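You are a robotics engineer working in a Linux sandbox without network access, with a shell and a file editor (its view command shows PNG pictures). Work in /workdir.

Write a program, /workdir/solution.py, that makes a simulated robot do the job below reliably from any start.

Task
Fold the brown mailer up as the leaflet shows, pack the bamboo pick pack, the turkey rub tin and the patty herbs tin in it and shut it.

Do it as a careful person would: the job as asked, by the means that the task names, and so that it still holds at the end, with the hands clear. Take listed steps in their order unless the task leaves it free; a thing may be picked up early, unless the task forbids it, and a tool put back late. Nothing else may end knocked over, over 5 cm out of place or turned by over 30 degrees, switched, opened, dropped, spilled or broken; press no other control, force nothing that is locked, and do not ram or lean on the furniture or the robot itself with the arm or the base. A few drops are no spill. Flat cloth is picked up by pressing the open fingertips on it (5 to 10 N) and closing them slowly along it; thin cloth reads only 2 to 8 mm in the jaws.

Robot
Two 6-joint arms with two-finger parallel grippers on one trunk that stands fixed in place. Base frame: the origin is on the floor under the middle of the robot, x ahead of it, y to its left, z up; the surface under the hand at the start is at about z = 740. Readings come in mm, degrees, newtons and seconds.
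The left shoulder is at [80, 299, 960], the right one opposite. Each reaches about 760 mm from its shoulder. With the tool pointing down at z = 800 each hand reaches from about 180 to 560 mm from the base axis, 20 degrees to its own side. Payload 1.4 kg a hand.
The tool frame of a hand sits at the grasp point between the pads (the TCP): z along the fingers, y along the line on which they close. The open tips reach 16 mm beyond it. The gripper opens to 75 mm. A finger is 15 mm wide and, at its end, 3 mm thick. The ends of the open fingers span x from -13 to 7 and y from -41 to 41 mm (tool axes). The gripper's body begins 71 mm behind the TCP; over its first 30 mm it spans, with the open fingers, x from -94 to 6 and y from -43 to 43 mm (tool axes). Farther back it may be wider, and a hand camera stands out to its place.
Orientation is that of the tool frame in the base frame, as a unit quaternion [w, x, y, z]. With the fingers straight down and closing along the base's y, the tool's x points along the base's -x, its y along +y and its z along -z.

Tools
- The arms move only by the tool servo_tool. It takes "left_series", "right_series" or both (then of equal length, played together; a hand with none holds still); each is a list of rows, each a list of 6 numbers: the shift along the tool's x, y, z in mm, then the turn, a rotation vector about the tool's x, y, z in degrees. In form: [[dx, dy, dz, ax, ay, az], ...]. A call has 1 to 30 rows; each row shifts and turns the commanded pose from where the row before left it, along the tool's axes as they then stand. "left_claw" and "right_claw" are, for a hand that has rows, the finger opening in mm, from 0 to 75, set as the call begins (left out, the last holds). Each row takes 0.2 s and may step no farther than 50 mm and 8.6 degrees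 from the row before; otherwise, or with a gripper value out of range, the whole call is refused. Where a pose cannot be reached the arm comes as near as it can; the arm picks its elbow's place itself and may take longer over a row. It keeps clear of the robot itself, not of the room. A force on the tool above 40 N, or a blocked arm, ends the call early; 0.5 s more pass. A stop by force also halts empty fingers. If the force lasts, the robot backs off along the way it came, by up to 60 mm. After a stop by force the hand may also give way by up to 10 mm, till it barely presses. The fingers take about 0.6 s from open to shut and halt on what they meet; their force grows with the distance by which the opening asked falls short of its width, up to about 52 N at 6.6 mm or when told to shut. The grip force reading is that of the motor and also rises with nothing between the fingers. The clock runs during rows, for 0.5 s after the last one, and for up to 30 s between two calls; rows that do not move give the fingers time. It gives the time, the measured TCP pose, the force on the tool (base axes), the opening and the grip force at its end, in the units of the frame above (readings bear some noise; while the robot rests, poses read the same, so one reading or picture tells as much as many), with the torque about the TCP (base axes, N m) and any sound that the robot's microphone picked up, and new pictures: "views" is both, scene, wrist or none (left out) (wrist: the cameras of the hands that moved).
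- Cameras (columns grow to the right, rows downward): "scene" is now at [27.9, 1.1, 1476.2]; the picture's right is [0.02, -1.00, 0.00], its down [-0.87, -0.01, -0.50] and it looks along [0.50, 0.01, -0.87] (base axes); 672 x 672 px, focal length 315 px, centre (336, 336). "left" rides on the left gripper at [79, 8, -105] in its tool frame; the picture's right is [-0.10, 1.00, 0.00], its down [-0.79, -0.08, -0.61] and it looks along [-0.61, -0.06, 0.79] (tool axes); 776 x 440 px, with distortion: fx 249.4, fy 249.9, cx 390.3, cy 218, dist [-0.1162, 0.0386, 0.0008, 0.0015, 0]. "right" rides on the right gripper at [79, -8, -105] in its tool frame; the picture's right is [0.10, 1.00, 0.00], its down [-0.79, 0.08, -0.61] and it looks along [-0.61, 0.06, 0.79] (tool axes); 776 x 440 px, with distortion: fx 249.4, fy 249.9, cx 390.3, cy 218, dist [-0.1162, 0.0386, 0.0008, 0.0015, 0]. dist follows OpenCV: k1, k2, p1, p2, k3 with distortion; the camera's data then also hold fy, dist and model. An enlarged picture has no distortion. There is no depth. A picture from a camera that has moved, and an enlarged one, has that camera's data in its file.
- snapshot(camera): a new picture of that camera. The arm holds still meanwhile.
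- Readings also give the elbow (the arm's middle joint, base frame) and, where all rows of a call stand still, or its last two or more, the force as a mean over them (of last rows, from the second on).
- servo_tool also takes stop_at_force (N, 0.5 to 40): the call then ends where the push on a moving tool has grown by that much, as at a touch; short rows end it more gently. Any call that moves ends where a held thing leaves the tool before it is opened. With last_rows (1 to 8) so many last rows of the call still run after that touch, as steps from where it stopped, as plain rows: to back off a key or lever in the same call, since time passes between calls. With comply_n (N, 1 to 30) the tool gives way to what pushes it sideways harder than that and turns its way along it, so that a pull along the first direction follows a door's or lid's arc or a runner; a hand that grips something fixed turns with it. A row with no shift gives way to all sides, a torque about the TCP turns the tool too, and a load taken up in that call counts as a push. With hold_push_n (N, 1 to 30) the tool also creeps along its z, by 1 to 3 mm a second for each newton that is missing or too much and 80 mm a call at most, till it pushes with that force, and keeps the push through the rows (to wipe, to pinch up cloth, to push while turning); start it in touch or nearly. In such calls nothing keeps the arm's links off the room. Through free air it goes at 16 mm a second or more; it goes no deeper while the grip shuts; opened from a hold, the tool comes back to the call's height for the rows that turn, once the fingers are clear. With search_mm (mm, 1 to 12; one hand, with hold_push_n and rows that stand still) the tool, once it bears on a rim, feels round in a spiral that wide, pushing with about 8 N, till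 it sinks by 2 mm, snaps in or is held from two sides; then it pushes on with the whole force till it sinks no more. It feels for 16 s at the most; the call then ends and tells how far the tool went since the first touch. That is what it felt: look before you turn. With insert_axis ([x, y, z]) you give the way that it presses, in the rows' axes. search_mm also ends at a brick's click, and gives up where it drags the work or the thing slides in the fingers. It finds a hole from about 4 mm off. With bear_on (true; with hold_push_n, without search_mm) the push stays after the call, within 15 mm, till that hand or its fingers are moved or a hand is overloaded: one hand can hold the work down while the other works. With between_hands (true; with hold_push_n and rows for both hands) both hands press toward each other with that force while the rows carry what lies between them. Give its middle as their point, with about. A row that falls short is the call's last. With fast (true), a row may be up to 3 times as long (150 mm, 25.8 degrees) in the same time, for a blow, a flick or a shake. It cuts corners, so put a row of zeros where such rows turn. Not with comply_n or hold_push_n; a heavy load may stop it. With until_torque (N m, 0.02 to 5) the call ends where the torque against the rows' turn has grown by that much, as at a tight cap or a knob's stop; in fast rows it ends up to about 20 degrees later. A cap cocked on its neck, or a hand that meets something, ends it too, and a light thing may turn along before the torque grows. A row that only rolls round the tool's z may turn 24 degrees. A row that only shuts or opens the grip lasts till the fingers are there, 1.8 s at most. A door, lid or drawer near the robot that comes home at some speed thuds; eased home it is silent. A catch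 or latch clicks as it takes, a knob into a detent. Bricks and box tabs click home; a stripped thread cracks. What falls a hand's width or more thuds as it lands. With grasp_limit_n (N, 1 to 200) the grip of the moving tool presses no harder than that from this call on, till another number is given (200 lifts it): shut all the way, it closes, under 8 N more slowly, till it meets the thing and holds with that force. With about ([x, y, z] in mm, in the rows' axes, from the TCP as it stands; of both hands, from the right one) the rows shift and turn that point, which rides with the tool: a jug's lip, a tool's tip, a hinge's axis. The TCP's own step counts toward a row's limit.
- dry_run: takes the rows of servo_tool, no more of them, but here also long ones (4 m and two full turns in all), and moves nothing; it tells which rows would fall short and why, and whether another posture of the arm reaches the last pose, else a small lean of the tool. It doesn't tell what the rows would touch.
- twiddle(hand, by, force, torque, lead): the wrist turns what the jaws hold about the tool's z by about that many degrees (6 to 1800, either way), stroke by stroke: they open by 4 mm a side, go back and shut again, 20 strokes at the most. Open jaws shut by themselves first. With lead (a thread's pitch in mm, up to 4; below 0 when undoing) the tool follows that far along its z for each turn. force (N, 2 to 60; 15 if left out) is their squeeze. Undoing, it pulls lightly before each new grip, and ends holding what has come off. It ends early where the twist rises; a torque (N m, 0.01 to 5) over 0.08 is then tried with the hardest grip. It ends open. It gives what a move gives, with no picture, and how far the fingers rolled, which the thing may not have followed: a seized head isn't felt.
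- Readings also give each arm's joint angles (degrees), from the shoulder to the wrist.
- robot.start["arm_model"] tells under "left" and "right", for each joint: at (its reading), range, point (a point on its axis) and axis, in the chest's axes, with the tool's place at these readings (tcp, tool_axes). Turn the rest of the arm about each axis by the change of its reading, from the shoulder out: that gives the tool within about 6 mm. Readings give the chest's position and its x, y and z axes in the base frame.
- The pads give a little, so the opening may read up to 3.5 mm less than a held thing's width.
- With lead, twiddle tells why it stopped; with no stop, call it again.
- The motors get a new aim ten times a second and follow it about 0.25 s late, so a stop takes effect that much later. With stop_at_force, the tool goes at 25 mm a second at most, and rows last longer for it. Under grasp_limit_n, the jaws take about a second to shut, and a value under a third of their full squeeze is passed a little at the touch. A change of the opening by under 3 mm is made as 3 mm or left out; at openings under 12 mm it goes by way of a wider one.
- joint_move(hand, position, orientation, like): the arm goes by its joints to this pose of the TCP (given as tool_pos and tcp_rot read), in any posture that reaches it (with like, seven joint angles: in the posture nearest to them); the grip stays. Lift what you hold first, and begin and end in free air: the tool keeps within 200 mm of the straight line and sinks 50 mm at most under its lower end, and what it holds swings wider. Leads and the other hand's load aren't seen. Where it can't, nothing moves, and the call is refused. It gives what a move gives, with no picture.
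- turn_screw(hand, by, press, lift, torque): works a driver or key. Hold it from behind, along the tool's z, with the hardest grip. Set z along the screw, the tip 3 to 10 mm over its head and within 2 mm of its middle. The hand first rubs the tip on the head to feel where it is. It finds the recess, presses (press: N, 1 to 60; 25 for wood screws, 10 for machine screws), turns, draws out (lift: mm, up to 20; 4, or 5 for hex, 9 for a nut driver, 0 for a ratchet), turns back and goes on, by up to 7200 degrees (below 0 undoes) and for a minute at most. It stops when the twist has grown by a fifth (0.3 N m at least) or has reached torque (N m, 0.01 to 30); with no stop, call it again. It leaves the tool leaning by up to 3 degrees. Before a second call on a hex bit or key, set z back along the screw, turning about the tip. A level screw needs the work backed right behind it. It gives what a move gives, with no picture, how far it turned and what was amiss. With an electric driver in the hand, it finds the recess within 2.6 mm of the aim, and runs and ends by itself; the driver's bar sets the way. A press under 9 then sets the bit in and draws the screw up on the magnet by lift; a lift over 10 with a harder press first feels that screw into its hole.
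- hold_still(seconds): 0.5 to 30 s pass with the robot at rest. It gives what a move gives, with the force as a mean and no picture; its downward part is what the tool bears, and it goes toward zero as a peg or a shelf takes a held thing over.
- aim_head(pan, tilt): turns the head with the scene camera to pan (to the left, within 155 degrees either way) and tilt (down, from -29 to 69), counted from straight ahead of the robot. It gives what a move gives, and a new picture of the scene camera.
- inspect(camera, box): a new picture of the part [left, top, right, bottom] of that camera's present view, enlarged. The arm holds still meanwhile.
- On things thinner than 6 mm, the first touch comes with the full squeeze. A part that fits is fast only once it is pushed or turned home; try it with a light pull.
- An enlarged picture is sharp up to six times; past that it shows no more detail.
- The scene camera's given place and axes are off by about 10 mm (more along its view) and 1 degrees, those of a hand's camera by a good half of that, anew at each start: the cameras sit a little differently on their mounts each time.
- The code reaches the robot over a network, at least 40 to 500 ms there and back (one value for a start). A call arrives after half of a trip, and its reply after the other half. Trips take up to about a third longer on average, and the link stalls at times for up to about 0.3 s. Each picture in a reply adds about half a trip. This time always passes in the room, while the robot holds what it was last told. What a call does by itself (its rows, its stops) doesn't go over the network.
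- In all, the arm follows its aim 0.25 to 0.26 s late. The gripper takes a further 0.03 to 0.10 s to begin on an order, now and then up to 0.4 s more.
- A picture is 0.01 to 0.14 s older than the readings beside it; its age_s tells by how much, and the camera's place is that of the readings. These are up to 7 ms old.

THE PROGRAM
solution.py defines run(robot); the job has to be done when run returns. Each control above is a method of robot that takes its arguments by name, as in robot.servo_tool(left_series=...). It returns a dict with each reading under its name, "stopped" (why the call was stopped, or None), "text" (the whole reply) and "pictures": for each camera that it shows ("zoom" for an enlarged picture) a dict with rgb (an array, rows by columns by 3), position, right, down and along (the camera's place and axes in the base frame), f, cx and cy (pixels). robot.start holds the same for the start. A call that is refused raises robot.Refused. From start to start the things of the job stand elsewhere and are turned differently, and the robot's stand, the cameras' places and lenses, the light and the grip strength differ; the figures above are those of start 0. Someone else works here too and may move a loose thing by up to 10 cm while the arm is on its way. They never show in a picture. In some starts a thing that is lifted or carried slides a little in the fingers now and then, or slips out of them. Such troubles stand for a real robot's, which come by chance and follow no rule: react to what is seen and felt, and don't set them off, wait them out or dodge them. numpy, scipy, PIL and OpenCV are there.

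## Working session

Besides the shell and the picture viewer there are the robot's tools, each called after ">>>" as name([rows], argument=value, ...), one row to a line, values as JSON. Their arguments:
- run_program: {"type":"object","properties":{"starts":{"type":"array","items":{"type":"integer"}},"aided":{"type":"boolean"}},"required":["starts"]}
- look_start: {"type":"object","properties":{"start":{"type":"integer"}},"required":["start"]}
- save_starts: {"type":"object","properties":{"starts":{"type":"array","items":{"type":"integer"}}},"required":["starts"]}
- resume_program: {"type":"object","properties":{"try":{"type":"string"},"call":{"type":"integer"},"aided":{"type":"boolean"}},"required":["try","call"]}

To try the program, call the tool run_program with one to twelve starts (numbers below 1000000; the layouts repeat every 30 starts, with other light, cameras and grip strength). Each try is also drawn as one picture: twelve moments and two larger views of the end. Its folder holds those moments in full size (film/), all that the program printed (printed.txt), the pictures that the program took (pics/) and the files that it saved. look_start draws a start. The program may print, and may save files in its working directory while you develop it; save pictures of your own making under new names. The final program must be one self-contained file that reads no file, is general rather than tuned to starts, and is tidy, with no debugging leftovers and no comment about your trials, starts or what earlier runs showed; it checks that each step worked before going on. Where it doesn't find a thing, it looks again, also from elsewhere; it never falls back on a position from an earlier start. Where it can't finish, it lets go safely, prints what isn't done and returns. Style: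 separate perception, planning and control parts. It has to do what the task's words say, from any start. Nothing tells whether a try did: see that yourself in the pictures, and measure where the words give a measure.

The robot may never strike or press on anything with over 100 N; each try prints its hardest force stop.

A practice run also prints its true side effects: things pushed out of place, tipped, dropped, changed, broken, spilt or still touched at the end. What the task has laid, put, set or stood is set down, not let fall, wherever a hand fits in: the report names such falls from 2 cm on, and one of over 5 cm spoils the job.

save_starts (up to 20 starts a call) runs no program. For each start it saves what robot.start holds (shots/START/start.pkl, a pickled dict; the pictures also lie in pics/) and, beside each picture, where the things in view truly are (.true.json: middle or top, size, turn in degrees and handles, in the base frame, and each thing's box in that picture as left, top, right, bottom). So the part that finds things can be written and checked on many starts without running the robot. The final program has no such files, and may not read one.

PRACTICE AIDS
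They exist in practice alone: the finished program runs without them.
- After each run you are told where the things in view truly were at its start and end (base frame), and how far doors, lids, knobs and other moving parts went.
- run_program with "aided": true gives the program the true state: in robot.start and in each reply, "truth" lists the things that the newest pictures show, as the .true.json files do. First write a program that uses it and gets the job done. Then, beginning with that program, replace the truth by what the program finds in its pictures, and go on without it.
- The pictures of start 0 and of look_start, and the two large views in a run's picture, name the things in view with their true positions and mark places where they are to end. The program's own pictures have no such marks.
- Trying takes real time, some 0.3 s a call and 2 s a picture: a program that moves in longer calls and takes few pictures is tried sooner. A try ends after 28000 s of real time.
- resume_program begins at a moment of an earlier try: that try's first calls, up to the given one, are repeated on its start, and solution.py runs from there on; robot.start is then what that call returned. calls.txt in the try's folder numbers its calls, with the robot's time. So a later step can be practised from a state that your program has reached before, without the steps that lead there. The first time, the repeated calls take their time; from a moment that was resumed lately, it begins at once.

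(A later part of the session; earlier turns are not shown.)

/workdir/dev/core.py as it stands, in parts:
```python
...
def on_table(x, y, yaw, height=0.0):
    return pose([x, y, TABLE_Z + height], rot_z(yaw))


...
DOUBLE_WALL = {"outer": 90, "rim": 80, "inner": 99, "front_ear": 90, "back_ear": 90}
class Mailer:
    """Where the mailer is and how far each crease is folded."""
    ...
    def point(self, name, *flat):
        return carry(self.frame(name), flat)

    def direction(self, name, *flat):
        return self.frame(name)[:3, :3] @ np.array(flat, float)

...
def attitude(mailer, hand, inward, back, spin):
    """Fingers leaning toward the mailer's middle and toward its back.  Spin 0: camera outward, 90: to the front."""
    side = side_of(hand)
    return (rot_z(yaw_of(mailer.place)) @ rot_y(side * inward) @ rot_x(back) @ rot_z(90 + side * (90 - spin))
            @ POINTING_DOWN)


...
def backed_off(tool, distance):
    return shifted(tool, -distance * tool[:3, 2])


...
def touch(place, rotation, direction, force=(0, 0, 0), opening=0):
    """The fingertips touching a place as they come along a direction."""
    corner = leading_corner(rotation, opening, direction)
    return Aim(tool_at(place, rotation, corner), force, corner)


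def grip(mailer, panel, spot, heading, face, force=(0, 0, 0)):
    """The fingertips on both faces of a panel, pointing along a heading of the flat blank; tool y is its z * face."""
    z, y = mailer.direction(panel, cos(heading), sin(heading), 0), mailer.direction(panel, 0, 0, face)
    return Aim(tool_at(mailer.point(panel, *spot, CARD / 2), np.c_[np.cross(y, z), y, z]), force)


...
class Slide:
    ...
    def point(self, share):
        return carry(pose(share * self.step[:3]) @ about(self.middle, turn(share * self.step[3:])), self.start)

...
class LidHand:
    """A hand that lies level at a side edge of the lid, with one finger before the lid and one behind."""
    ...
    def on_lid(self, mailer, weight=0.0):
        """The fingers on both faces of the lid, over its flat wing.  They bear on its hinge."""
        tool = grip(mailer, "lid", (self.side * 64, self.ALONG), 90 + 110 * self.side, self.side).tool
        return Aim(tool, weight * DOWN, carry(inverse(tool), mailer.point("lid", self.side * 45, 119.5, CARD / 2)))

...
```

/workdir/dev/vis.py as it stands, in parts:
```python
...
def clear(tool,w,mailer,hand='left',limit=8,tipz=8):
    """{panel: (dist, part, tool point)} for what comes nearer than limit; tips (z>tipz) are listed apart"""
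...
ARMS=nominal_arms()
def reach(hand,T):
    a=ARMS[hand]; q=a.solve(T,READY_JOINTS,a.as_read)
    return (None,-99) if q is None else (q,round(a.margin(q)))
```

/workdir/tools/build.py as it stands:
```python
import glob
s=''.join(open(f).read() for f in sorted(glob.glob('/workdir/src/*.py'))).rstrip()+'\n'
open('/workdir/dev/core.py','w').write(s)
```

```bash
cd /workdir && cat tools/mock.py; cat dev/harness.py
```

```text
"""Runs the steps against a perfect kinematic robot without pictures. usage: mock.py layout first last ; env CHECK=1 for clearances"""
import sys,os,pickle,glob,json,traceback; sys.path.insert(0,'/workdir/dev'); os.chdir('/tmp'); open('log.txt','w')
import harness, core
from core import *
np.set_printoptions(precision=0,suppress=True); del print
FRONTS=[170,225,295,315,250,175,210,195,180,245,205,305,215,235,355,205,190,275,315,250,295,210,200,195,245,325,225,300,245,205]
class Mock:
    Refused=Exception; start=None
    def bind(s,job): s.job=job; s.rig=job.rig; s.T=dict(job.rig.sent); s.q={h:job.rig.read_joints(h) for h in HANDS}; s.w={h:job.rig.opening(h) for h in HANDS}; s.t=0
    def reply(s):
        r=dict(stopped=None,text='',time=s.t,pictures={})
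        for h in HANDS:
            x,y,z,w=Rotation.from_matrix(s.T[h][:3,:3]).as_quat(); q=s.q[h]
            r.update({h+'_tool_pos':s.T[h][:3,3],h+'_tcp_rot':[w,x,y,z],h+'_joint angles':[q[0],q[1],0,*q[2:]],h+'_grip_width':s.w[h],h+'_ft_force':[0,0,0],h+'_finger_force':0})
        return r
    def servo_tool(s,**k):
        for h in HANDS:
            for row in k.get(h+'_series',[]): assert np.linalg.norm(row[:3])<=50 and np.linalg.norm(row[3:])<=8.6,row
            s.w[h]=k.get(h+'_claw',s.w[h]); g=s.job.grips.get(h)
            if g and k.get(h+'_claw')==0: s.w[h]=next((i.width for i in ITEMS if i.name==g),3)
        for h in HANDS:
            if k.get(h+'_series'): s.q[h]=s.rig.joints[h]; s.T[h]=s.rig.arms[h].as_read(s.q[h])
        s.t+=.7+.2*max(len(k.get(h+'_series',[])) for h in HANDS)
        r=s.reply()
        if k.get('grasp_limit_n')==5: r['heard']='click, click'
        return r
    def hold_still(s,**k): return s.reply()
    def snapshot(s,camera,box=None):
        p=dict(rgb=np.zeros((8,8,3),np.uint8),position=[0,0,1500],right=[0,-1,0],down=[-1,0,0],along=[0,0,-1],f=300,cx=4,cy=4); r=s.reply(); r['pictures']={camera:p,'zoom':p}; return r
    inspect=snapshot
class FakeTable:
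    def __init__(s,front): s.front=front
    def room(s,p): p=np.atleast_2d(p); return np.maximum(np.minimum(np.hypot(np.maximum(s.front+455-p[:,0],0),np.maximum(np.abs(p[:,1])-230,0)),520-np.abs(p[:,1])),0)
m=Mock(); harness.MOCK=True
if os.environ.get('CHECK'): exec(open('/workdir/tools/mock_check.py').read())
def one(s,first,last):
    m.start=pickle.load(open(f'/workdir/shots/{s}/start.pkl','rb')); job=harness.new_job(m); m.bind(job); tr={}
    for f in glob.glob(f'/workdir/shots/{s}/pics/*.true.json'): tr.update({t['name']:t for t in json.load(open(f))['things']})
    P=lambda n:on_table(*tr[n]['centre'][:2],tr[n]['yaw'])
    job.mailer=job.seen=Mailer(P('brown mailer')); job.places={i:P(i.name) for i in ITEMS}; packed=set(); out=[]
    Job.find_blank=Job.find_items=lambda *a:None; core.item_in_view=lambda *a:0; core.Table=lambda *a:FakeTable(FRONTS[s]); Rig.look_over=lambda r:None
    seq={i:[None,pose([i.berth[0]+15*i.round,-22*i.round,0])] for i in ITEMS}; core.place_inside=lambda job,i:seq[i].pop(0) if seq[i] else pose([*i.berth,0])
    Calibration.add_round=lambda c,p,sc,v:(c.places.append([*p[:2,3],yaw_of(p)]),out.append(f'cal{len(v)}'),9)[2]
    def slide(job,sl,**k):
        slide0(job,sl,**k); x=list(sl.values())[0]
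        if len(sl)==2: job.mailer=Mailer(pose(x.step[:3])@about(x.middle,turn(x.step[3:]))@job.mailer.place); p=job.mailer.place; out.append(f'B{p[:2,3]}{yaw_of(p):.0f}')
        else: out.append(f'i{x.point(1)[:2]}')
    Job.slide=slide
    core.print=lambda t:out.append(t)
    harness.go(job,first,last,tries=1); sys.stdout.write(' '.join(map(str,(s,round(m.t),'s',job.rig.robot.n,'calls',*out)))+'\n')
slide0=Job.slide
for s in (range(30) if sys.argv[1]=='all' else map(int,sys.argv[1].split(','))): one(s,int(sys.argv[2]),int(sys.argv[3]))
"""Development only: logging, truth, checkpoints, data set."""
import sys, os, time, pickle, glob, traceback, copy
import core
from core import *
np.set_printoptions(precision=1,suppress=True,linewidth=200)
MOCK=False; AIDED=True; WRISTS=True
LOG=open('log.txt','a'); T0=time.time()
def log(*a): print(*a,file=LOG,flush=True)
core.print=log
class Wrap:
    def __init__(s,robot,n=0): s.r=robot; s.n=n; s.start=robot.start; s.Refused=robot.Refused; s.last=robot.start
    def __getattr__(s,k):
        def f(**kw):
            s.n+=1; r=getattr(s.r,k)(**kw); s.last=r
            sh=[q for q in r if 'out of reach' in q]
            if sh or r.get('stopped'): log('  !!',s.n,k,r.get('stopped'),[(q[:5],str(r[q])[:150]) for q in sh])
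            if r.get('heard'): log('  sound',s.n,r['heard'])
            return r
        return f
NAMES={'front wall':'front','back wall':'back','lid':'lid','tuck flap':'tuck'}
for a,b in (('front ear','front_ear'),('back ear','back_ear'),('outer wall','outer'),('wall top','rim'),('inner wall','inner'),('lid wing','wing')):
    NAMES['right '+a]=b+'+'; NAMES['left '+a]=b+'-'
SHORT={n:(n[0]+'e'+n[-1] if 'ear' in n else n[0]+n[-1] if n[-1] in '+-' else n[0].upper()) for n in PANELS}
PIV={'wing':(87,172.8),'front_ear':(95,-88.8),'back_ear':(95,88.8),'rim':(161.2,0),'outer':(98.2,0),'inner':(168,0),'lid':(0,119.5),'tuck':(0,229),'back':(0,56.4),'front':(0,-56.4)}
def fmt(a): return ' '.join(f'{SHORT[k]}{v:.0f}' for k,v in a.items() if abs(v)>1.5)
def true_mailer(things,old=None):
    """Mailer in the true base frame from a truth list."""
    ang={NAMES[t['name'][13:]]:t['now'] for t in things if 'now' in t}
    m=[t for t in things if t['name']=='brown mailer']
    place=on_table(*m[0]['centre'][:2],m[0]['yaw']) if m else old.place
    ml=Mailer(np.eye(4),{**(old.angles if old else {}),**ang}); src=[];dst=[]
    for t in things:
        n=NAMES.get(t['name'][13:])
        if not n: continue
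        k=PANELS[n].parent; ok=True
        while k!='floor': ok&=k in ang; k=PANELS[k].parent
        if ok: p=PIV[n.rstrip('+-')]; src.append(ml.point(n,p[0]*(-1 if n[-1]=='-' else 1),p[1],1.4)); dst.append(t['pivot'])
    if m: src.append((0,0,1.4)); dst.append(m[0]['centre'])
    if len(src)>=3:
        v=minimise(lambda v:np.r_[(carry(place@twist(v),src)-dst).ravel(),v[3:]*.1],np.zeros(6),5); place=place@twist(v)
    if np.degrees(np.arccos(min(place[2,2],1)))<1.2 and place[2,3]<742: place=levelled(place)
    ml.place=place
    return ml,ang
def truth_text(r):
    o=''; ang={}
    for t in r.get('truth') or []:
        n=t['name']
        if n=='brown mailer': o=f"[{t['centre'][0]:.0f},{t['centre'][1]:.0f},{t['yaw']:.0f}"+(f" t{t['tilt']:.0f}" if t['tilt']>1 else '')+'] '+o
        elif 'now' in t: ang[NAMES[n[13:]]]=t['now']
        elif 'centre' in t and JOB and JOB[0].step_name[:3] in ('lay','pac','shu'):
            c=np.array(t['centre']); m=[u for u in r['truth'] if u['name']=='brown mailer']
            if m and np.linalg.norm(c[:2]-m[0]['centre'][:2])<90: c=carry(inverse(on_table(*m[0]['centre'][:2],m[0]['yaw'])),c); n=n.upper()
            o+=f"{n[:3]}({c[0]:.0f},{c[1]:.0f},{c[2]:.0f}) "
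    return o+fmt({k:v for k,v in ang.items() if not (JOB and k in JOB[0].latched)})
JOB=[]; LAST_T=['']
def where():
    st=[f for f in traceback.extract_stack() if f.filename.endswith(('core.py','solution.py')) and f.name not in('work','line','follow','swing','run','carry_out','look','locate','<genexpr>')]
    return '>'.join(f.name for f in st[-2:])+f':{st[-1].lineno}' if st else ''
play0=Rig._play
def play(rig,aims,claws=None,**k):
    try: play0(rig,aims,claws,**k)
    finally:
        if not MOCK:
            job=JOB[0]; I=job.mailer.place[:3,:3].T if job.mailer else np.eye(3); o=''
            for h in aims:
                g=rig.goal[h]; f=lambda v:','.join(f'{x:.0f}' for x in v)
                o+=f" {h[0]}<{f(I@(rig.point(h,g.point)-g.place()))}|{f(I@rig.push(h,g.point))}|{rig.opening(h):.1f}>"
            light(job)
            t=truth_text(rig.reply); log(rig.robot.n,where(),o,t if t!=LAST_T[0] else ''); LAST_T[0]=t
Rig._play=play
RIG_KEYS=('sent','goal','joints','trim','leads'); JOB_KEYS=('mailer','seen','holder','grips','seats','places','latched','step_name')
def light(job):
    with open('light.pkl','ab') as f: pickle.dump((job.rig.robot.n,{k:getattr(job.rig,k) for k in RIG_KEYS},{k:getattr(job,k) for k in JOB_KEYS}),f)
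def load_at(robot,run,start,step,call):
    """State right after a moving call (or a look) of an earlier try."""
    job=load(robot,run,start,step); f=open(f'/workdir/runs/{run:03d}_start{start}/light.pkl','rb'); got=None
    try:
        while True:
            r=pickle.load(f)
            if r[0]<=call: got=r
    except EOFError: pass
    job.rig.__dict__.update(got[1]); job.__dict__.update(got[2]); job.rig.robot.n=call; job.rig.reply=robot.start
    return job
def slim(v):
    v=copy.copy(v); v.rgb=None; v.raw=cv2.imencode('.png',v.raw)[1]; return v
def fat(v):
    v.raw=cv2.imdecode(v.raw,1); v.rgb=cv2.GaussianBlur(v.raw.astype(np.float32),(0,0),0.8); return v
def gauge_from(job,things):
    m=[t for t in things if t['name']=='brown mailer']
    if m: job.gauge=job.mailer.place@inverse(on_table(*m[0]['centre'][:2],m[0]['yaw'])); log('gauge',job.gauge[:2,3],f'{yaw_of(job.gauge):.2f}')
THINGS={}; view0=Rig.view; locate0=Tracker.locate; look0=Job.look
def view(rig,*a,**k):
    v=view0(rig,*a,**k); THINGS.update({t['name']:t for t in rig.robot.last.get('truth') or []}); return v
Rig.view=view
def look(job,*a,**k):
    if MOCK: job.seen=job.mailer; return
    THINGS.clear(); look0(job,*a,**k); light(job)
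Job.look=look
def locate(tr,reach):
    t0=time.time(); m,agree=locate0(tr,reach); job=JOB[0]; rig=job.rig; ml,ang,err=m,{},''
    if THINGS and hasattr(job,'gauge'):
        ml,ang=true_mailer(list(THINGS.values()),Mailer(inverse(job.gauge)@m.place,m.angles)); ml=Mailer(job.gauge@ml.place,ml.angles)
        e=difference(m.place,ml.place); err=' '.join(f'{SHORT[c]}{m.angles[c]-ml.angles[c]:+.0f}' for c in ang if abs(m.angles[c]-ml.angles[c])>4)
        if np.linalg.norm(e[:2])>3 or abs(e[5])>1.2 or abs(m.tilt()-ml.tilt())>2: err+=f' {e}'
    pickle.dump(dict(where=where(),step=job.step_name,views={s.view.name:slim(s.view) for s in tr.sights},prior=tr.expected,truth=ml,known=list(ang),arms=rig.arms,holds=tr.holds,
        spreads=dict(zip(CREASES,tr.spreads[6:])),seen=job.seen,levels={k:np.median(v) for k,v in rig.calibration.card_brownness.items()},
        joints={h:rig.read_joints(h) for h in HANDS},openings={h:rig.opening(h) for h in HANDS},holder=job.holder,grips=dict(job.grips)),open(f'look_{rig.robot.n:03d}.pkl','wb'))
    log(rig.robot.n,'LOOK',where(),m.place[:2,3],f'{yaw_of(m.place):.1f}',f'tilt {m.tilt():.0f}' if abs(m.tilt())>1 else '',fmt({c:a for c,a in m.angles.items() if abs(a)>4 and c not in job.latched}),
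        f'| off {apart(tr.expected.place,m.place):.0f} a{agree:.2f}',f'ERR {err}' if err else '',f"t={rig.reply['time']:.0f} real={time.time()-T0:.0f}")
    return m,agree
Tracker.locate=locate
inside0=core.place_inside
def inside(job,item):
    p=inside0(job,item); log('inside',item.name[:3],None if p is None else p[:2,3],truth_text(job.rig.robot.last)); return p
core.place_inside=inside
Rig.reply_of_picture=property(lambda rig:rig.robot.last)
Item.__reduce__=lambda s:(item_named,(s.name,))
def item_named(n): return next(i for i in ITEMS if i.name==n)
def save(job,name):
    if MOCK: return
    rb=job.rig.robot; job.rig.robot=None
    for v,_,_ in job.rig.calibration.fingertips: v.raw=v.rgb=None
    pickle.dump((rb.n,job),open(f'ck_{name}.pkl','wb')); job.rig.robot=rb
def load(robot,run,start,name):
    n,job=pickle.load(open(f'/workdir/runs/{run:03d}_start{start}/ck_{name}.pkl','rb')); job.rig.robot=Wrap(robot,n); JOB[:]=[job]
    return job
def new_job(robot):
    job=Job(Wrap(robot)); JOB[:]=[job]; job.step_name=''; return job
def go(job,first=0,last=99,tries=None):
    if tries: core.TRIES=tries
    for i,(name,step) in enumerate(core.STEPS):
        if not first<=i<=last: continue
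        job.step_name=name; log(f'=== {i} {name} call {job.rig.robot.n}'); save(job,i)
        if not carry_out(job,name,step): log('FAILED',i,name); print('FAILED',i,name); return False
        if step is calibrate and not MOCK:
            c=job.rig.calibration; n=len(c.sightings); m=c._misses(np.concatenate([c.arms[h].errors for h in HANDS]+[c.scene_errors]+c.places))
            log('cal',[s[0][0] for s in c.sightings].count('l'),'of',n,'tips',len(c.fingertips),'rms',np.sqrt((m[:6*n]**2).reshape(-1,6).mean(0)),'scene',c.scene_errors,m[6*n+4*len(c.fingertips):][:6*len(c.places)])
            gauge_from(job,job.rig.robot.last.get('truth') or [])
        if step is survey: log('front',job.layout.table.front,'home',job.layout.home,'flat',job.layout.flat[0,3],{i.name[:3]:p[:2,3] for i,p in job.places.items()})
    save(job,min(last+1,len(core.STEPS))); log('END call',job.rig.robot.n); return True
def quiet(f):
    def run(robot):
        try: f(robot)
        except Exception as e:
            log('EXC',[f'{os.path.basename(t.filename)}:{t.lineno}' for t in traceback.extract_tb(e.__traceback__)[1:]],repr(e)); print('EXC',repr(e))
            if MOCK: raise
    return run
```

```bash
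cd /workdir && cat /tmp/scan2.py; cat tools/mock_check.py; cat dev/vis.py; sed -n 1,139p src/22_arm.py
```

```text
exec(open('/tmp/scan.py').read().split("h='right'")[0])
for x in (470,485,500):
  for yaw in (-82,-85,-88,-91):
    o=''
    for h,f,lid,tuck,back in (('right','on_edge',53,0,0),('right','on_edge',66,0,0),('right','on_edge',66,0,75),('left','on_tuck',40,35,0),('left','on_tuck',40,35,75),('left','on_tuck',44,28,0),('left','on_tuck',44,28,75)):
        m=Mailer(on_table(x,0,yaw),dict(back=90,lid=lid,tuck=tuck)); arm=rig.arms[h]
        T=backed_off(getattr(LidHand(h),f)(m).tool,back); q=arm.solve(T,READY_JOINTS)
        o+='   --' if q is None else f' {arm.margin(q):4.0f}'
    print(x,yaw,o)
# clearance checks along mocked moves; CL=limit (mm), DRAW=call,call,.. -> /tmp/a.png
import vis
LIM=float(os.environ.get('CL',6)); DRAW=[int(v) for v in os.environ.get('DRAW','').split(',') if v]; IMS=[]
LAST=[None]; frame0=Mailer.frame; aim0=Aim.__init__
def frame(s,n): LAST[0]=s; return frame0(s,n)
def aim_init(s,*a,**k): aim0(s,*a,**k); s.state=LAST[0]
Mailer.frame=frame; Aim.__init__=aim_init
follow0=Rig.follow; swing0=Rig.swing
def where():
    return '>'.join(f'{f.name}:{f.lineno}' for f in traceback.extract_stack() if ('solution' in f.filename or f.filename.endswith('core.py') or 'steps' in f.filename) and f.name not in('work','line','carry_out','run'))[-60:]
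def check(rig,samples,claws):
    keep=LAST[0]; worst={}; ws={h:(claws or {}).get(h,m.w[h]) for h in HANDS}; q=dict(rig.joints); gap=1e9; marg=99
    for tools,state in samples:
        for h,T in tools.items():
            r=rig.arms[h].solve(T,q[h]); q[h]=q[h] if r is None else r; marg=min(marg,rig.arms[h].margin(q[h]))
            for k,v in vis.clear(T,ws[h],state,h,LIM,tipz=-3).items():
                if h==m.job.holder and k in('floor','table') or k==m.job.grips.get(h): continue
                if '@' not in k and v[0]<worst.get((h[0],k),(99,))[0]: worst[h[0],k]=v[:2]
            P=carry(T,vis.hand_cloud(ws[h],h)[0]); d=np.hypot(np.maximum(P[:,0]-135,0),np.maximum(np.abs(P[:,2]-880)-15,0)).min()
            if d<25 and d<worst.get((h[0],'plate'),(99,))[0]: worst[h[0],'plate']=(round(d),'')
        gap=min(gap,vis.hands_gap(rig.arms,q,ws))
    txt=' '.join(f'{h}:{k}={v[0]:.0f}{v[1]}' for (h,k),v in worst.items())+(f' GAP={gap:.0f}' if gap<25 else '')+(f' JOINT={marg:.0f}{[q[h].round().tolist() for h in tools]}' if marg<8 else '')
    if txt or os.environ.get('ALL'): print(rig.robot.n+1,where(),txt)
    if rig.robot.n+1 in DRAW:
        tools,state=samples[-1]; IMS.append(vis.draw(state,[(rig.arms[h].truly(q[h]),ws[h],h) for h in HANDS])); cv2.imwrite('/tmp/a.png',np.vstack(IMS))
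    LAST[0]=keep
def mix(a,b,t): return Mailer(blend(a.place,b.place,t),{k:a.angles[k]+t*(b.angles[k]-a.angles[k]) for k in a.angles})
def follow(rig,paths,speed=120,claws=None,**k):
    hs=[h for h in paths if h!=m.job.holder] or list(paths); h=hs[0]; prev={g:rig.goal[g].tool for g in paths}; ps=None; samples=[]
    for i in range(max(map(len,paths.values()))):
        a={g:p[min(i,len(p)-1)] for g,p in paths.items()}; st=getattr(a[h],'state',None) or m.job.mailer; T={g:getattr(x,'tool',x) for g,x in a.items()}
        if ps is not None or not isinstance(a[h],Aim): samples.append(({g:blend(prev[g],T[g],.5) for g in T},mix(ps or st,st,.5)))
        samples.append((T,st)); prev,ps=T,st
    check(rig,samples,claws); return follow0(rig,paths,speed,claws,**k)
def swing(rig,goals,claws=None):
    ends={h:rig.arms[h].solve(g,READY_JOINTS) for h,g in goals.items()}
    if all(e is not None for e in ends.values()):
        check(rig,[({h:rig.arms[h].truly(rig.joints[h]+t*(e-rig.joints[h])) for h,e in ends.items()},m.job.mailer) for t in np.linspace(.15,1,7)],claws)
    return swing0(rig,goals,claws)
Rig.follow=follow; Rig.swing=swing
"""Offline hand model, clearances and drawings."""
import sys; sys.path.insert(0,'/workdir/dev')
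from core import *
from scipy.spatial import cKDTree, ConvexHull
def finger_section(z): return np.interp(-z,[-16,0,20,50,71],[-7,-13,-32,-62,-94]), 3+0.22*(16-z)
def hand_parts(w,hand='left'):
    parts=[]; zs=[16,0,-20,-50,-71]
    for s in (-1,1):
        for a,b in zip(zs,zs[1:]):
            parts.append(('f+' if s>0 else 'f-',np.array([[x,s*y,z] for z in (a,b) for x in (finger_section(z)[0],6) for y in (w/2,w/2+finger_section(z)[1])])))
    box=lambda x0,x1,y0,y1,z0,z1:np.array([[x,y,z] for x in (x0,x1) for y in (y0,y1) for z in (z0,z1)],float)
    h=max(45,w/2+22); parts.append(('rail',box(-94,6,-h,h,-105,-71)))
    parts.append(('motor',np.array([[-44+32*cos(a),32*sin(a),z] for a in range(0,360,45) for z in (-105,-250)])))
    c=8 if hand=='left' else -8
    parts.append(('cam',box(70,100,c-16,c+16,-126,-95))); parts.append(('boom',box(-10,80,-14,14,-135,-115)))
    return parts
_cache={}
def hand_cloud(w,hand='left'):
    k=(round(w),hand)
    if k not in _cache:
        rng=np.random.default_rng(0); pts=[];names=[]
        for n,p in hand_parts(w,hand):
            H=ConvexHull(p); q=[p]
            for t in H.simplices:
                a,b,c=p[t]; m=int(max(np.linalg.norm(b-a),np.linalg.norm(c-a),np.linalg.norm(c-b))/(3 if p[:,2].max()>-10 else 7))+1
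                q.append(np.array([a+(b-a)*i/m+(c-a)*j/m for i in range(m+1) for j in range(m+1-i)]))
            q=np.unique(np.round(np.vstack(q)/(1 if p[:,2].max()>-10 else 2))*(1 if p[:,2].max()>-10 else 2),axis=0); pts.append(q); names+=[n]*len(q)
        _cache[k]=(np.vstack(pts),np.array(names))
    return _cache[k]
def panel_dist(p,panel):
    """signed-ish distance of points (flat frame) to the slab of a panel"""
    o=panel.outline; a=o; b=np.roll(o,-1,0); d=b-a
    r=p[:,None,:2]-a[None]; t=np.clip((r*d).sum(-1)/(d*d).sum(-1),0,1); e=np.linalg.norm(r-t[...,None]*d,axis=-1).min(1)
    cross=((a[None,:,1]>p[:,None,1])!=(b[None,:,1]>p[:,None,1]))&(p[:,None,0]<d[None,:,0]*(p[:,None,1]-a[None,:,1])/(d[None,:,1]+1e-12)+a[None,:,0])
    e[cross.sum(1)%2==1]=0; h=np.abs(p[:,2]-1.5)-1.5
    return np.where(e==0,h,np.hypot(e,np.maximum(h,0)))
def clear(tool,w,mailer,hand='left',limit=8,tipz=8):
    """{panel: (dist, part, tool point)} for what comes nearer than limit; tips (z>tipz) are listed apart"""
    pts,names=hand_cloud(w,hand); P=carry(tool,pts); out={}
    for n,F in [(n,mailer.frame(n)) for n in PANELS]:
        q=carry(inverse(F),P); near=np.abs(q[:,2])<limit+3
        if not near.any(): continue
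        d=panel_dist(q[near],PANELS[n]); tip=pts[near][:,2]>tipz
        for tag,m in (('',~tip),('@tip',tip)):
            if m.any() and d[m].min()<limit: i=np.flatnonzero(m)[d[m].argmin()]; out[n+tag]=(round(d[i],1),names[near][i],pts[near][i].round().astype(int).tolist())
    z=P[:,2]-TABLE_Z; m=pts[:,2]<=tipz
    if z[m].min()<limit: out['table']=(round(z[m].min(),1),names[m][z[m].argmin()])
    return out
def arm_cloud(arm,q,w,hand):
    tool,pts,_=arm.chain(q); c=[carry(tool,hand_cloud(w,hand)[0][::3])]; r=[np.zeros(len(c[0]))]
    for a,b in ((pts[2],pts[3]),(pts[3],pts[4])): c.append(a+np.linspace(0,1,15)[:,None]*(b-a)); r.append(np.full(15,40.))
    return np.vstack(c),np.concatenate(r)
def hands_gap(arms,qs,ws):
    (a,ra),(b,rb)=[arm_cloud(arms[h],qs[h],ws[h],h) for h in HANDS]; best=1e9
    for m in (rb==0,rb>0):
        d,i=cKDTree(b[m]).query(a); best=min(best,(d-ra-rb[m][i]).min())
    return best
def draw(mailer,tools,views=((-150,25),(-90,0),(180,0),(180,89)),size=330,span=460,centre=(0,30,70),extra=()):
    """tools: list of (pose, opening, hand). views: (azimuth of the eye in the mailer frame, elevation)."""
    ims=[]; I=inverse(mailer.place)
    polys=[]
    for n,F in [(n,mailer.frame(n)) for n in PANELS]: o=PANELS[n].outline; polys.append((carry(I@F,np.c_[o,np.full(len(o),1.5)]),(90,150,205),False))
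    for T,w,h in tools:
        for n,p in hand_parts(w,h): polys.append((carry(I@T,p),(200,120,60) if h=='left' else (90,170,90),True))
    for p in extra: polys.append((np.asarray(p,float),(60,60,220),True))
    for az,el in views:
        eye=rot_z(az)@rot_y(-el)@[1,0,0]; r=rot_z(az)@[0,1,0]; u=np.cross(eye,r); im=np.full((size,size,3),255,np.uint8)
        for p,col,hull in sorted(polys,key=lambda t:t[0].mean(0)@eye):
            q=((np.c_[(p-centre)@r,-(p-centre)@u]*size/span+size/2)*8).astype(np.int32)
            if hull: q=cv2.convexHull(q)[:,0]
            o=im.copy(); cv2.fillPoly(o,[q],col,cv2.LINE_AA,3); im=cv2.addWeighted(o,.55,im,.45,0); cv2.polylines(im,[q],True,tuple(int(c*.5) for c in col),1,cv2.LINE_AA,3)
        ims.append(im)
    return np.hstack(ims)
def nominal_arms():
    import pickle; s=pickle.load(open('/workdir/shots/14/start.pkl','rb'))
    return {h:ArmModel(s['arm_model'][h],np.array(s['chest position']),inverse(read_pose(s,h))@camera_pose(s['pictures'][h])) for h in HANDS}
ARMS=nominal_arms()
def reach(hand,T):
    a=ARMS[hand]; q=a.solve(T,READY_JOINTS,a.as_read)
    return (None,-99) if q is None else (q,round(a.margin(q)))
# ======================================================================================
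# Models: the arms
# ======================================================================================

JOINTS = [0, 1, 3, 4, 5, 6]
TIP = np.array([0.0, 0.0, 16.0])
PADS = np.array([[0.0, 0.0, 14.0], [0.0, 0.0, -2.0], [-10.0, 0.0, 4.0]])
WIDE_OPEN = 75.0
POINTING_DOWN = np.diag([-1.0, 1.0, -1.0])
JOINT_STIFFNESS = np.array([80.0, 80.0, 80.0, 10.0, 10.0, 10.0])
READY_JOINTS = np.array([20.0, 25.0, 105.0, 30.0, 90.0, 0.0])
FRICTION_LEAD = np.array([0.12, 0.26, 0.17, 0.11, 0.15, 0.14])


def read_pose(reply, hand):
    w, x, y, z = reply[hand + "_tcp_rot"]
    return pose(reply[hand + "_tool_pos"], Rotation.from_quat([x, y, z, w]).as_matrix())


def read_joints(reply, hand):
    return np.array(reply[hand + "_joint angles"], float)[JOINTS]


def _block(xs, ys, zs):
    return np.array([(x, y, z) for x in xs for y in ys for z in zs], float)


def _rod(start, end, radius):
    ball = np.array([unit(corner) for corner in _block(*[(-1, 0, 1)] * 3) if corner.any()])
    return np.vstack([start + radius * ball, end + radius * ball])


def hand_parts(opening):
    """Convex pieces that enclose a hand (tool frame): its fingers, their rail, the motor and the camera."""
    gap = opening / 2
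    fingers = [np.vstack([_block((-9, 7), (gap - 1, gap + 5), [17]), _block((-96, 8), (gap - 1, gap + 29), [-71])]) * [1, side, 1]
               for side in (-1, 1)]
    return fingers + [_block((-97, 9), (-56, 56), (-108, -69)), _rod([-44, 0, -135], [-44, 0, -215], 46),
                      _rod([0, 0, -125], [80, 0, -120], 14), _rod([85, 0, -112], [85, 0, -112], 32)]


class ArmModel:
    """Kinematics of one arm: as its motors read it, and as it truly stands.

    The true pose adds joint offsets, sag under the arm's weight and a shift of its foot.
    These, with the seat of the hand camera, are the `errors` that the calibration finds.
    """

    SPREAD = np.r_[[2, 2.5, 2.5, 5, 3, 3], [0.15, 0.25, 1.0, 1.0], [3, 3, 3, 0.5, 0.5, 0.5], [5, 5, 5, 0.6, 0.6, 0.6]]

    def __init__(self, description, chest, camera_seat):
        self.zero = np.array(description["at"], float)[JOINTS]
        self.limits = np.array(description["range"], float)[JOINTS]
        self.points = np.array(description["point"], float)[JOINTS] + chest
        self.axes = np.array([unit(description["axis"][joint]) for joint in JOINTS])
        self.tool = pose(np.array(description["tcp"]) + chest,
                         Rotation.from_matrix(np.array(description["tool_axes"]).T).as_matrix())
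        self.camera_seat = camera_seat
        self.errors = np.zeros(len(self.SPREAD))

    def chain(self, joints):
        """Tool pose, and a point and the axis of each joint, at these readings."""
        rotation, shift = np.eye(3), np.zeros(3)
        points, axes = np.empty((6, 3)), np.empty((6, 3))
        for i in range(6):
            points[i], axes[i] = rotation @ self.points[i] + shift, rotation @ self.axes[i]
            rotation = rotation @ turn(self.axes[i] * (joints[i] - self.zero[i]))
            shift = points[i] - rotation @ self.points[i]
        return pose(shift, rotation) @ self.tool, points, axes

    def as_read(self, joints):
        return self.chain(joints)[0]

    def jacobian(self, joints, point=(0, 0, 0)):
        tool, points, axes = self.chain(joints)
        return np.vstack([np.cross(axes, carry(tool, point) - points).T, axes.T])

    def weight_torques(self, joints):
        """Torques (N m) of the arm's own weight on joints 2 to 5."""
        tool, points, axes = self.chain(joints)
        centres = np.array([(points[1] + points[2]) / 2, (points[2] + points[3]) / 2, points[4], points[5],
                            carry(tool, [-35, 0, -95])])
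        weights = np.array([1.3, 1.0, 0.45, 0.4, 0.7]) * 9.81e-3
        arms = [weights[i - 1:] @ (centres[i - 1:] - points[i]) for i in range(1, 5)]
        return np.array([axis[1] * arm[0] - axis[0] * arm[1] for axis, arm in zip(axes[1:5], arms)])

    def truly(self, joints, errors=None, torques=None):
        errors = self.errors if errors is None else errors
        bent = joints + errors[:6]
        bent[1:5] += errors[6:10] * (self.weight_torques(joints) if torques is None else torques)
        foot = pose(errors[10:13]) @ about(self.points[0], turn(errors[13:16]))
        return foot @ self.as_read(bent)

    def body(self, joints, opening):
        """Convex pieces that enclose the hand and the arm (base frame)."""
        tool, (read, points, _) = self.truly(joints), self.chain(joints)
        wrist = carry(tool @ inverse(read), points[3:5])
        links = [_rod(points[1], points[2], 62), _rod(points[2], wrist[0], 58), _rod(wrist[0], wrist[1], 62)]
        return [carry(tool, part) for part in hand_parts(opening)] + links

    def seat(self, errors=None):
        """Pose of the hand camera in the tool frame."""
        return self.camera_seat @ twist((self.errors if errors is None else errors)[16:22])

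    def solve(self, goal, joints, forward=None):
        """Joint readings near `joints` that bring the tool to the goal, or None."""
        forward = forward or self.truly
        joints = np.array(joints, float)
        scale = np.array([1, 1, 1, 200, 200, 200.0])
        for _ in range(40):
            miss = difference(goal, forward(joints))
            miss = np.r_[miss[:3], np.radians(miss[3:])] * scale
            if np.linalg.norm(miss) < 0.05:
                return joints
            jacobian = self.jacobian(joints) * scale[:, None]
            step = np.degrees(np.linalg.solve(jacobian.T @ jacobian + 25 * np.eye(6), jacobian.T @ miss))
            joints += step * min(1.0, 20 / np.abs(step).max())
        return None

    def margin(self, joints):
        """How far the joint nearest to its limit is from it."""
        return min((joints - self.limits[:, 0]).min(), (self.limits[:, 1] - joints).min())

    def ease(self, tool):
        """The joints' margin at a tool pose; below 0 if the pose is out of reach or the camera meets the trunk."""
        joints = self.solve(tool, READY_JOINTS)
        camera = carry(tool, [90, 0, -115])
        return -1.0 if joints is None or (camera[0] < 180 and camera[2] < 950) else self.margin(joints)

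    def bearing(self, place):
        """Heading and distance of a place from the shoulder."""
        offset = place[:2] - self.points[0][:2]
        return np.degrees(np.arctan2(offset[1], offset[0])), np.linalg.norm(offset)

    def yield_to(self, joints, force, point, torque=(0, 0, 0)):
        """How far the soft joints' aim must lead them for a point of the tool to push with this force."""
        return np.degrees(self.jacobian(joints, point).T @ np.r_[force, torque] / 1000 / JOINT_STIFFNESS)
```

```bash
cd /workdir && cat > /tmp/scan3.py <<'E'
import sys; sys.path.insert(0,'/workdir/dev')
from vis import *
BOX={'back':90,'front':90,**{k+s:v for k,v in DOUBLE_WALL.items() for s in '+-'}}
def test(x,lid,tuck,lean,spot=(-25,268),off=0,gap=0):
    m=Mailer(on_table(x,0,-90),dict(BOX,lid=lid,tuck=tuck)); n=m.direction('tuck',0,0,1)
    T=backed_off(touch(m.point('tuck',*spot,-gap),attitude(m,'left',*lean),n).tool,off)
    q,mg=reach('left',T); c=clear(T,0,m,'left',25,tipz=-3); c=min([v[0] for k,v in c.items() if '@' not in k] or [25])
    return mg,c
for spot in ((-25,268),(-55,268)):
  for tuck in (0,30,60,90,115):
    print('spot',spot,'tuck',tuck)
    for inward in (35,50,65):
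        o=''
        for back in (-20,-10,0,15,30):
            r=[test(x,12,tuck,(inward,back,0),spot,off,gap) for x in (415,440) for off,gap in (((0,0),(40,16)) if tuck==0 else ((0,0),))]
            o+=f' b{back}:{min(a for a,b in r):3d}/{r[0][1]:4.1f}'
        print('  in',inward,o)
E
python3 tools/build.py; python3 /tmp/scan3.py
```

```text
spot (-25, 268) tuck 0
  in 35  b-20:-99/ 5.7 b-10:-99/ 2.1 b0:  7/-1.4 b15: 39/-1.2 b30: 62/-1.1
  in 50  b-20:-99/ 5.0 b-10:-99/ 1.4 b0: 26/-1.5 b15: 51/-1.5 b30: 57/-1.4
  in 65  b-20:-99/ 4.1 b-10:  6/ 0.4 b0: 26/-1.5 b15: 37/-1.4 b30: 45/-1.5
spot (-25, 268) tuck 30
  in 35  b-20:-99/12.4 b-10:  6/10.0 b0: 27/ 7.4 b15: 51/ 2.7 b30: 64/-1.3
  in 50  b-20:-14/10.2 b-10: 21/ 7.8 b0: 43/ 5.1 b15: 55/ 0.5 b30: 52/-1.3
  in 65  b-20: -4/ 7.4 b-10: 23/ 4.9 b0: 29/ 2.2 b15: 42/-1.5 b30: 41/-1.5
spot (-25, 268) tuck 60
  in 35  b-20:-99/15.7 b-10: 14/14.6 b0: 33/13.3 b15: 56/10.6 b30: 60/ 7.2
  in 50  b-20:  1/12.4 b-10: 28/11.4 b0: 44/10.1 b15: 55/ 7.7 b30: 48/ 4.7
  in 65  b-20:  5/ 8.3 b-10: 24/ 7.3 b0: 29/ 6.1 b15: 43/ 4.0 b30: 37/ 1.6
spot (-25, 268) tuck 90
  in 35  b-20: -5/10.9 b-10: 20/12.7 b0: 39/14.1 b15: 61/15.7 b30: 56/14.0
  in 50  b-20:  8/ 8.0 b-10: 33/ 9.6 b0: 44/10.8 b15: 56/12.3 b30: 44/11.5
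  in 65  b-20: 11/ 4.4 b-10: 24/ 5.7 b0: 29/ 6.7 b15: 43/ 8.0 b30: 34/ 8.6
spot (-25, 268) tuck 115
  in 35  b-20: -3/ 4.6 b-10: 22/ 7.4 b0: 41/ 9.9 b15: 64/13.1 b30: 55/15.4
  in 50  b-20:  9/ 2.0 b-10: 35/ 4.8 b0: 44/ 7.2 b15: 55/10.4 b30: 43/12.8
  in 65  b-20: 12/-1.5 b-10: 24/ 1.5 b0: 29/ 3.9 b15: 43/ 7.0 b30: 34/ 9.6
spot (-55, 268) tuck 0
  in 35  b-20:-99/ 5.7 b-10:-99/ 2.1 b0:  7/-1.4 b15: 39/-1.2 b30: 62/-0.2
  in 50  b-20:-99/ 5.0 b-10:-99/ 1.4 b0: 22/-1.5 b15: 49/-1.1 b30: 54/-1.3
  in 65  b-20:-99/ 4.1 b-10: -3/ 0.4 b0: 24/-1.5 b15: 34/-1.3 b30: 43/-1.2
spot (-55, 268) tuck 30
  in 35  b-20:-99/12.4 b-10:  6/10.0 b0: 27/ 7.4 b15: 51/ 2.9 b30: 60/-1.2
  in 50  b-20:-13/10.2 b-10: 18/ 7.8 b0: 40/ 5.1 b15: 52/ 0.5 b30: 49/-1.3
  in 65  b-20:-11/ 7.4 b-10: 23/ 4.9 b0: 27/ 2.2 b15: 38/-1.4 b30: 39/-1.1
spot (-55, 268) tuck 60
  in 35  b-20:-12/15.7 b-10: 14/14.6 b0: 33/13.3 b15: 56/10.6 b30: 55/ 7.2
  in 50  b-20: -2/12.4 b-10: 24/11.4 b0: 42/10.1 b15: 53/ 7.7 b30: 44/ 4.7
  in 65  b-20: -2/ 8.3 b-10: 23/ 7.3 b0: 27/ 6.1 b15: 39/ 4.0 b30: 34/ 1.6
spot (-55, 268) tuck 90
  in 35  b-20: -3/10.9 b-10: 20/12.7 b0: 38/14.1 b15: 61/15.7 b30: 52/14.0
  in 50  b-20:  4/ 8.0 b-10: 29/ 9.6 b0: 42/10.8 b15: 53/12.3 b30: 41/11.5
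  in 65  b-20:  3/ 4.4 b-10: 23/ 5.7 b0: 27/ 6.7 b15: 39/ 8.0 b30: 31/ 8.6
spot (-55, 268) tuck 115
  in 35  b-20: -1/ 4.6 b-10: 22/ 7.4 b0: 40/ 9.9 b15: 64/13.1 b30: 50/15.4
  in 50  b-20:  6/ 2.0 b-10: 31/ 4.8 b0: 42/ 7.2 b15: 53/10.4 b30: 40/12.8
  in 65  b-20:  4/-1.4 b-10: 23/ 1.5 b0: 27/ 3.9 b15: 39/ 7.0 b30: 31/ 9.6
```

```bash
cd /workdir && cat > /tmp/scan4.py <<'E'
import sys; sys.path.insert(0,'/workdir/dev')
from vis import *
BOX={'back':90,'front':90,**{k+s:v for k,v in DOUBLE_WALL.items() for s in '+-'}}
arm=ARMS['left']; print(arm.limits.T)
for face in (1,-1):
 for slant in (0,10,20,30):
  for lid in (-5,12):
    o=''
    for tuck in (0,33,60,75,90,105):
        r=[]
        for x in (415,440):
            m=Mailer(on_table(x,0,-90),{**BOX,'lid':lid,'tuck':tuck,'wing-':93})
            T=grip(m,'tuck',(-66,257),90-(90+slant),face).tool; q,mg=reach('left',T)
            j=-1 if q is None else int(np.minimum(q-arm.limits[:,0],arm.limits[:,1]-q).argmin())+1
            c=clear(T,3,m,'left',25,tipz=-3); c.pop('tuck',0); c=min([(v[0],k) for k,v in c.items() if '@' not in k] or [(25,'')])
            r.append((mg,j,c))
        mg,j,c=min(r); o+=f' |t{tuck}:{mg:3d}J{j} {c[0]:3.0f}{c[1][:1]}'
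    print(face,'s',slant,'lid',lid,o)
print('right on_lid')
for lid in (-8,12,25,33,40,45):
    print(lid,[reach('right',LidHand('right').on_lid(Mailer(on_table(x,0,-90),{**BOX,'lid':lid})).tool)[1] for x in (415,440)])
E
python3 /tmp/scan4.py
```

```text
[[-148.  -88.    2.  -88.    2. -118.]
 [ 173.  118.  175.   88.  178.  118.]]
1 s 0 lid -5  |t0:-67J6   6l |t33:-34J6   6l |t60: -7J6   4w |t75:  4J5   2w |t90:  4J5  -0w |t105:  4J5  -2w
1 s 0 lid 12  |t0:-50J6   6l |t33:-17J6   6l |t60:  5J5   4w |t75:  5J5   2w |t90:  5J5  -0w |t105:  5J5  -2w
1 s 10 lid -5  |t0: -6J6  12l |t33:  4J6  12l |t60: 13J5   9w |t75: 14J5   6w |t90: 14J5   2w |t105:  4J4  -2w
1 s 10 lid 12  |t0: -3J6  12l |t33:  9J6  12l |t60: 15J5   9w |t75:  8J4   6w |t90: -3J4   2w |t105:-14J4  -2w
1 s 20 lid -5  |t0:  9J6  18l |t33: 13J6  17l |t60: 19J6  14w |t75: 23J6   9w |t90: 12J4   4w |t105: -4J4  -2w
1 s 20 lid 12  |t0:  9J6  18l |t33: 16J6  17l |t60: 21J4  14w |t75:  4J4   9w |t90:-12J4   4w |t105:-26J4  -2w
1 s 30 lid -5  |t0: 14J6  23l |t33: 15J6  23l |t60: 20J6  18w |t75: 23J6  12w |t90:  7J4   6w |t105:-11J4  -1w
1 s 30 lid 12  |t0: 13J6  23l |t33: 17J6  23l |t60: 20J4  18w |t75: -1J4  12w |t90:-20J4   6w |t105:-35J4  -1w
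-1 s 0 lid -5  |t0:  5J5  22l |t33:  5J5  21l |t60:  6J5  16w |t75:  6J5  10w |t90:  4J4   4w |t105:  0J4  -2w
-1 s 0 lid 12  |t0:  5J5  22l |t33:  6J5  21l |t60:  2J4  16w |t75: -3J4  10w |t90: -7J4   4w |t105: -9J4  -2w
-1 s 10 lid -5  |t0: 10J5  25 |t33: 14J5  25l |t60: 17J5  19w |t75: 18J5  12w |t90:  2J4   5w |t105:-12J4  -2w
-1 s 10 lid 12  |t0: 13J5  25 |t33: 17J5  25l |t60: 11J4  19w |t75: -6J4  12w |t90:-21J4   5w |t105:-31J4  -2w
-1 s 20 lid -5  |t0: 19J5  25 |t33: 25J5  25 |t60: 29J5  22w |t75: 22J4  14w |t90: -1J4   7w |t105:-19J4  -2w
-1 s 20 lid 12  |t0: 23J5  25 |t33: 29J5  25 |t60: 13J4  22w |t75:-10J4  14w |t90:-29J4   7w |t105:-42J4  -2w
-1 s 30 lid -5  |t0: 29J5  25 |t33: 37J5  25 |t60: 35J3  24w |t75: 24J4  16w |t90: -3J4   8w |t105:-25J4  -2w
-1 s 30 lid 12  |t0: 34J5  25 |t33: 35J3  25 |t60: 16J4  24w |t75:-13J4  16w |t90:-35J4   8w |t105:-49J4  -2w
right on_lid
-8 [19, 19]
12 [23, 23]
25 [26, 25]
33 [28, 27]
40 [29, 28]
45 [30, 29]
```

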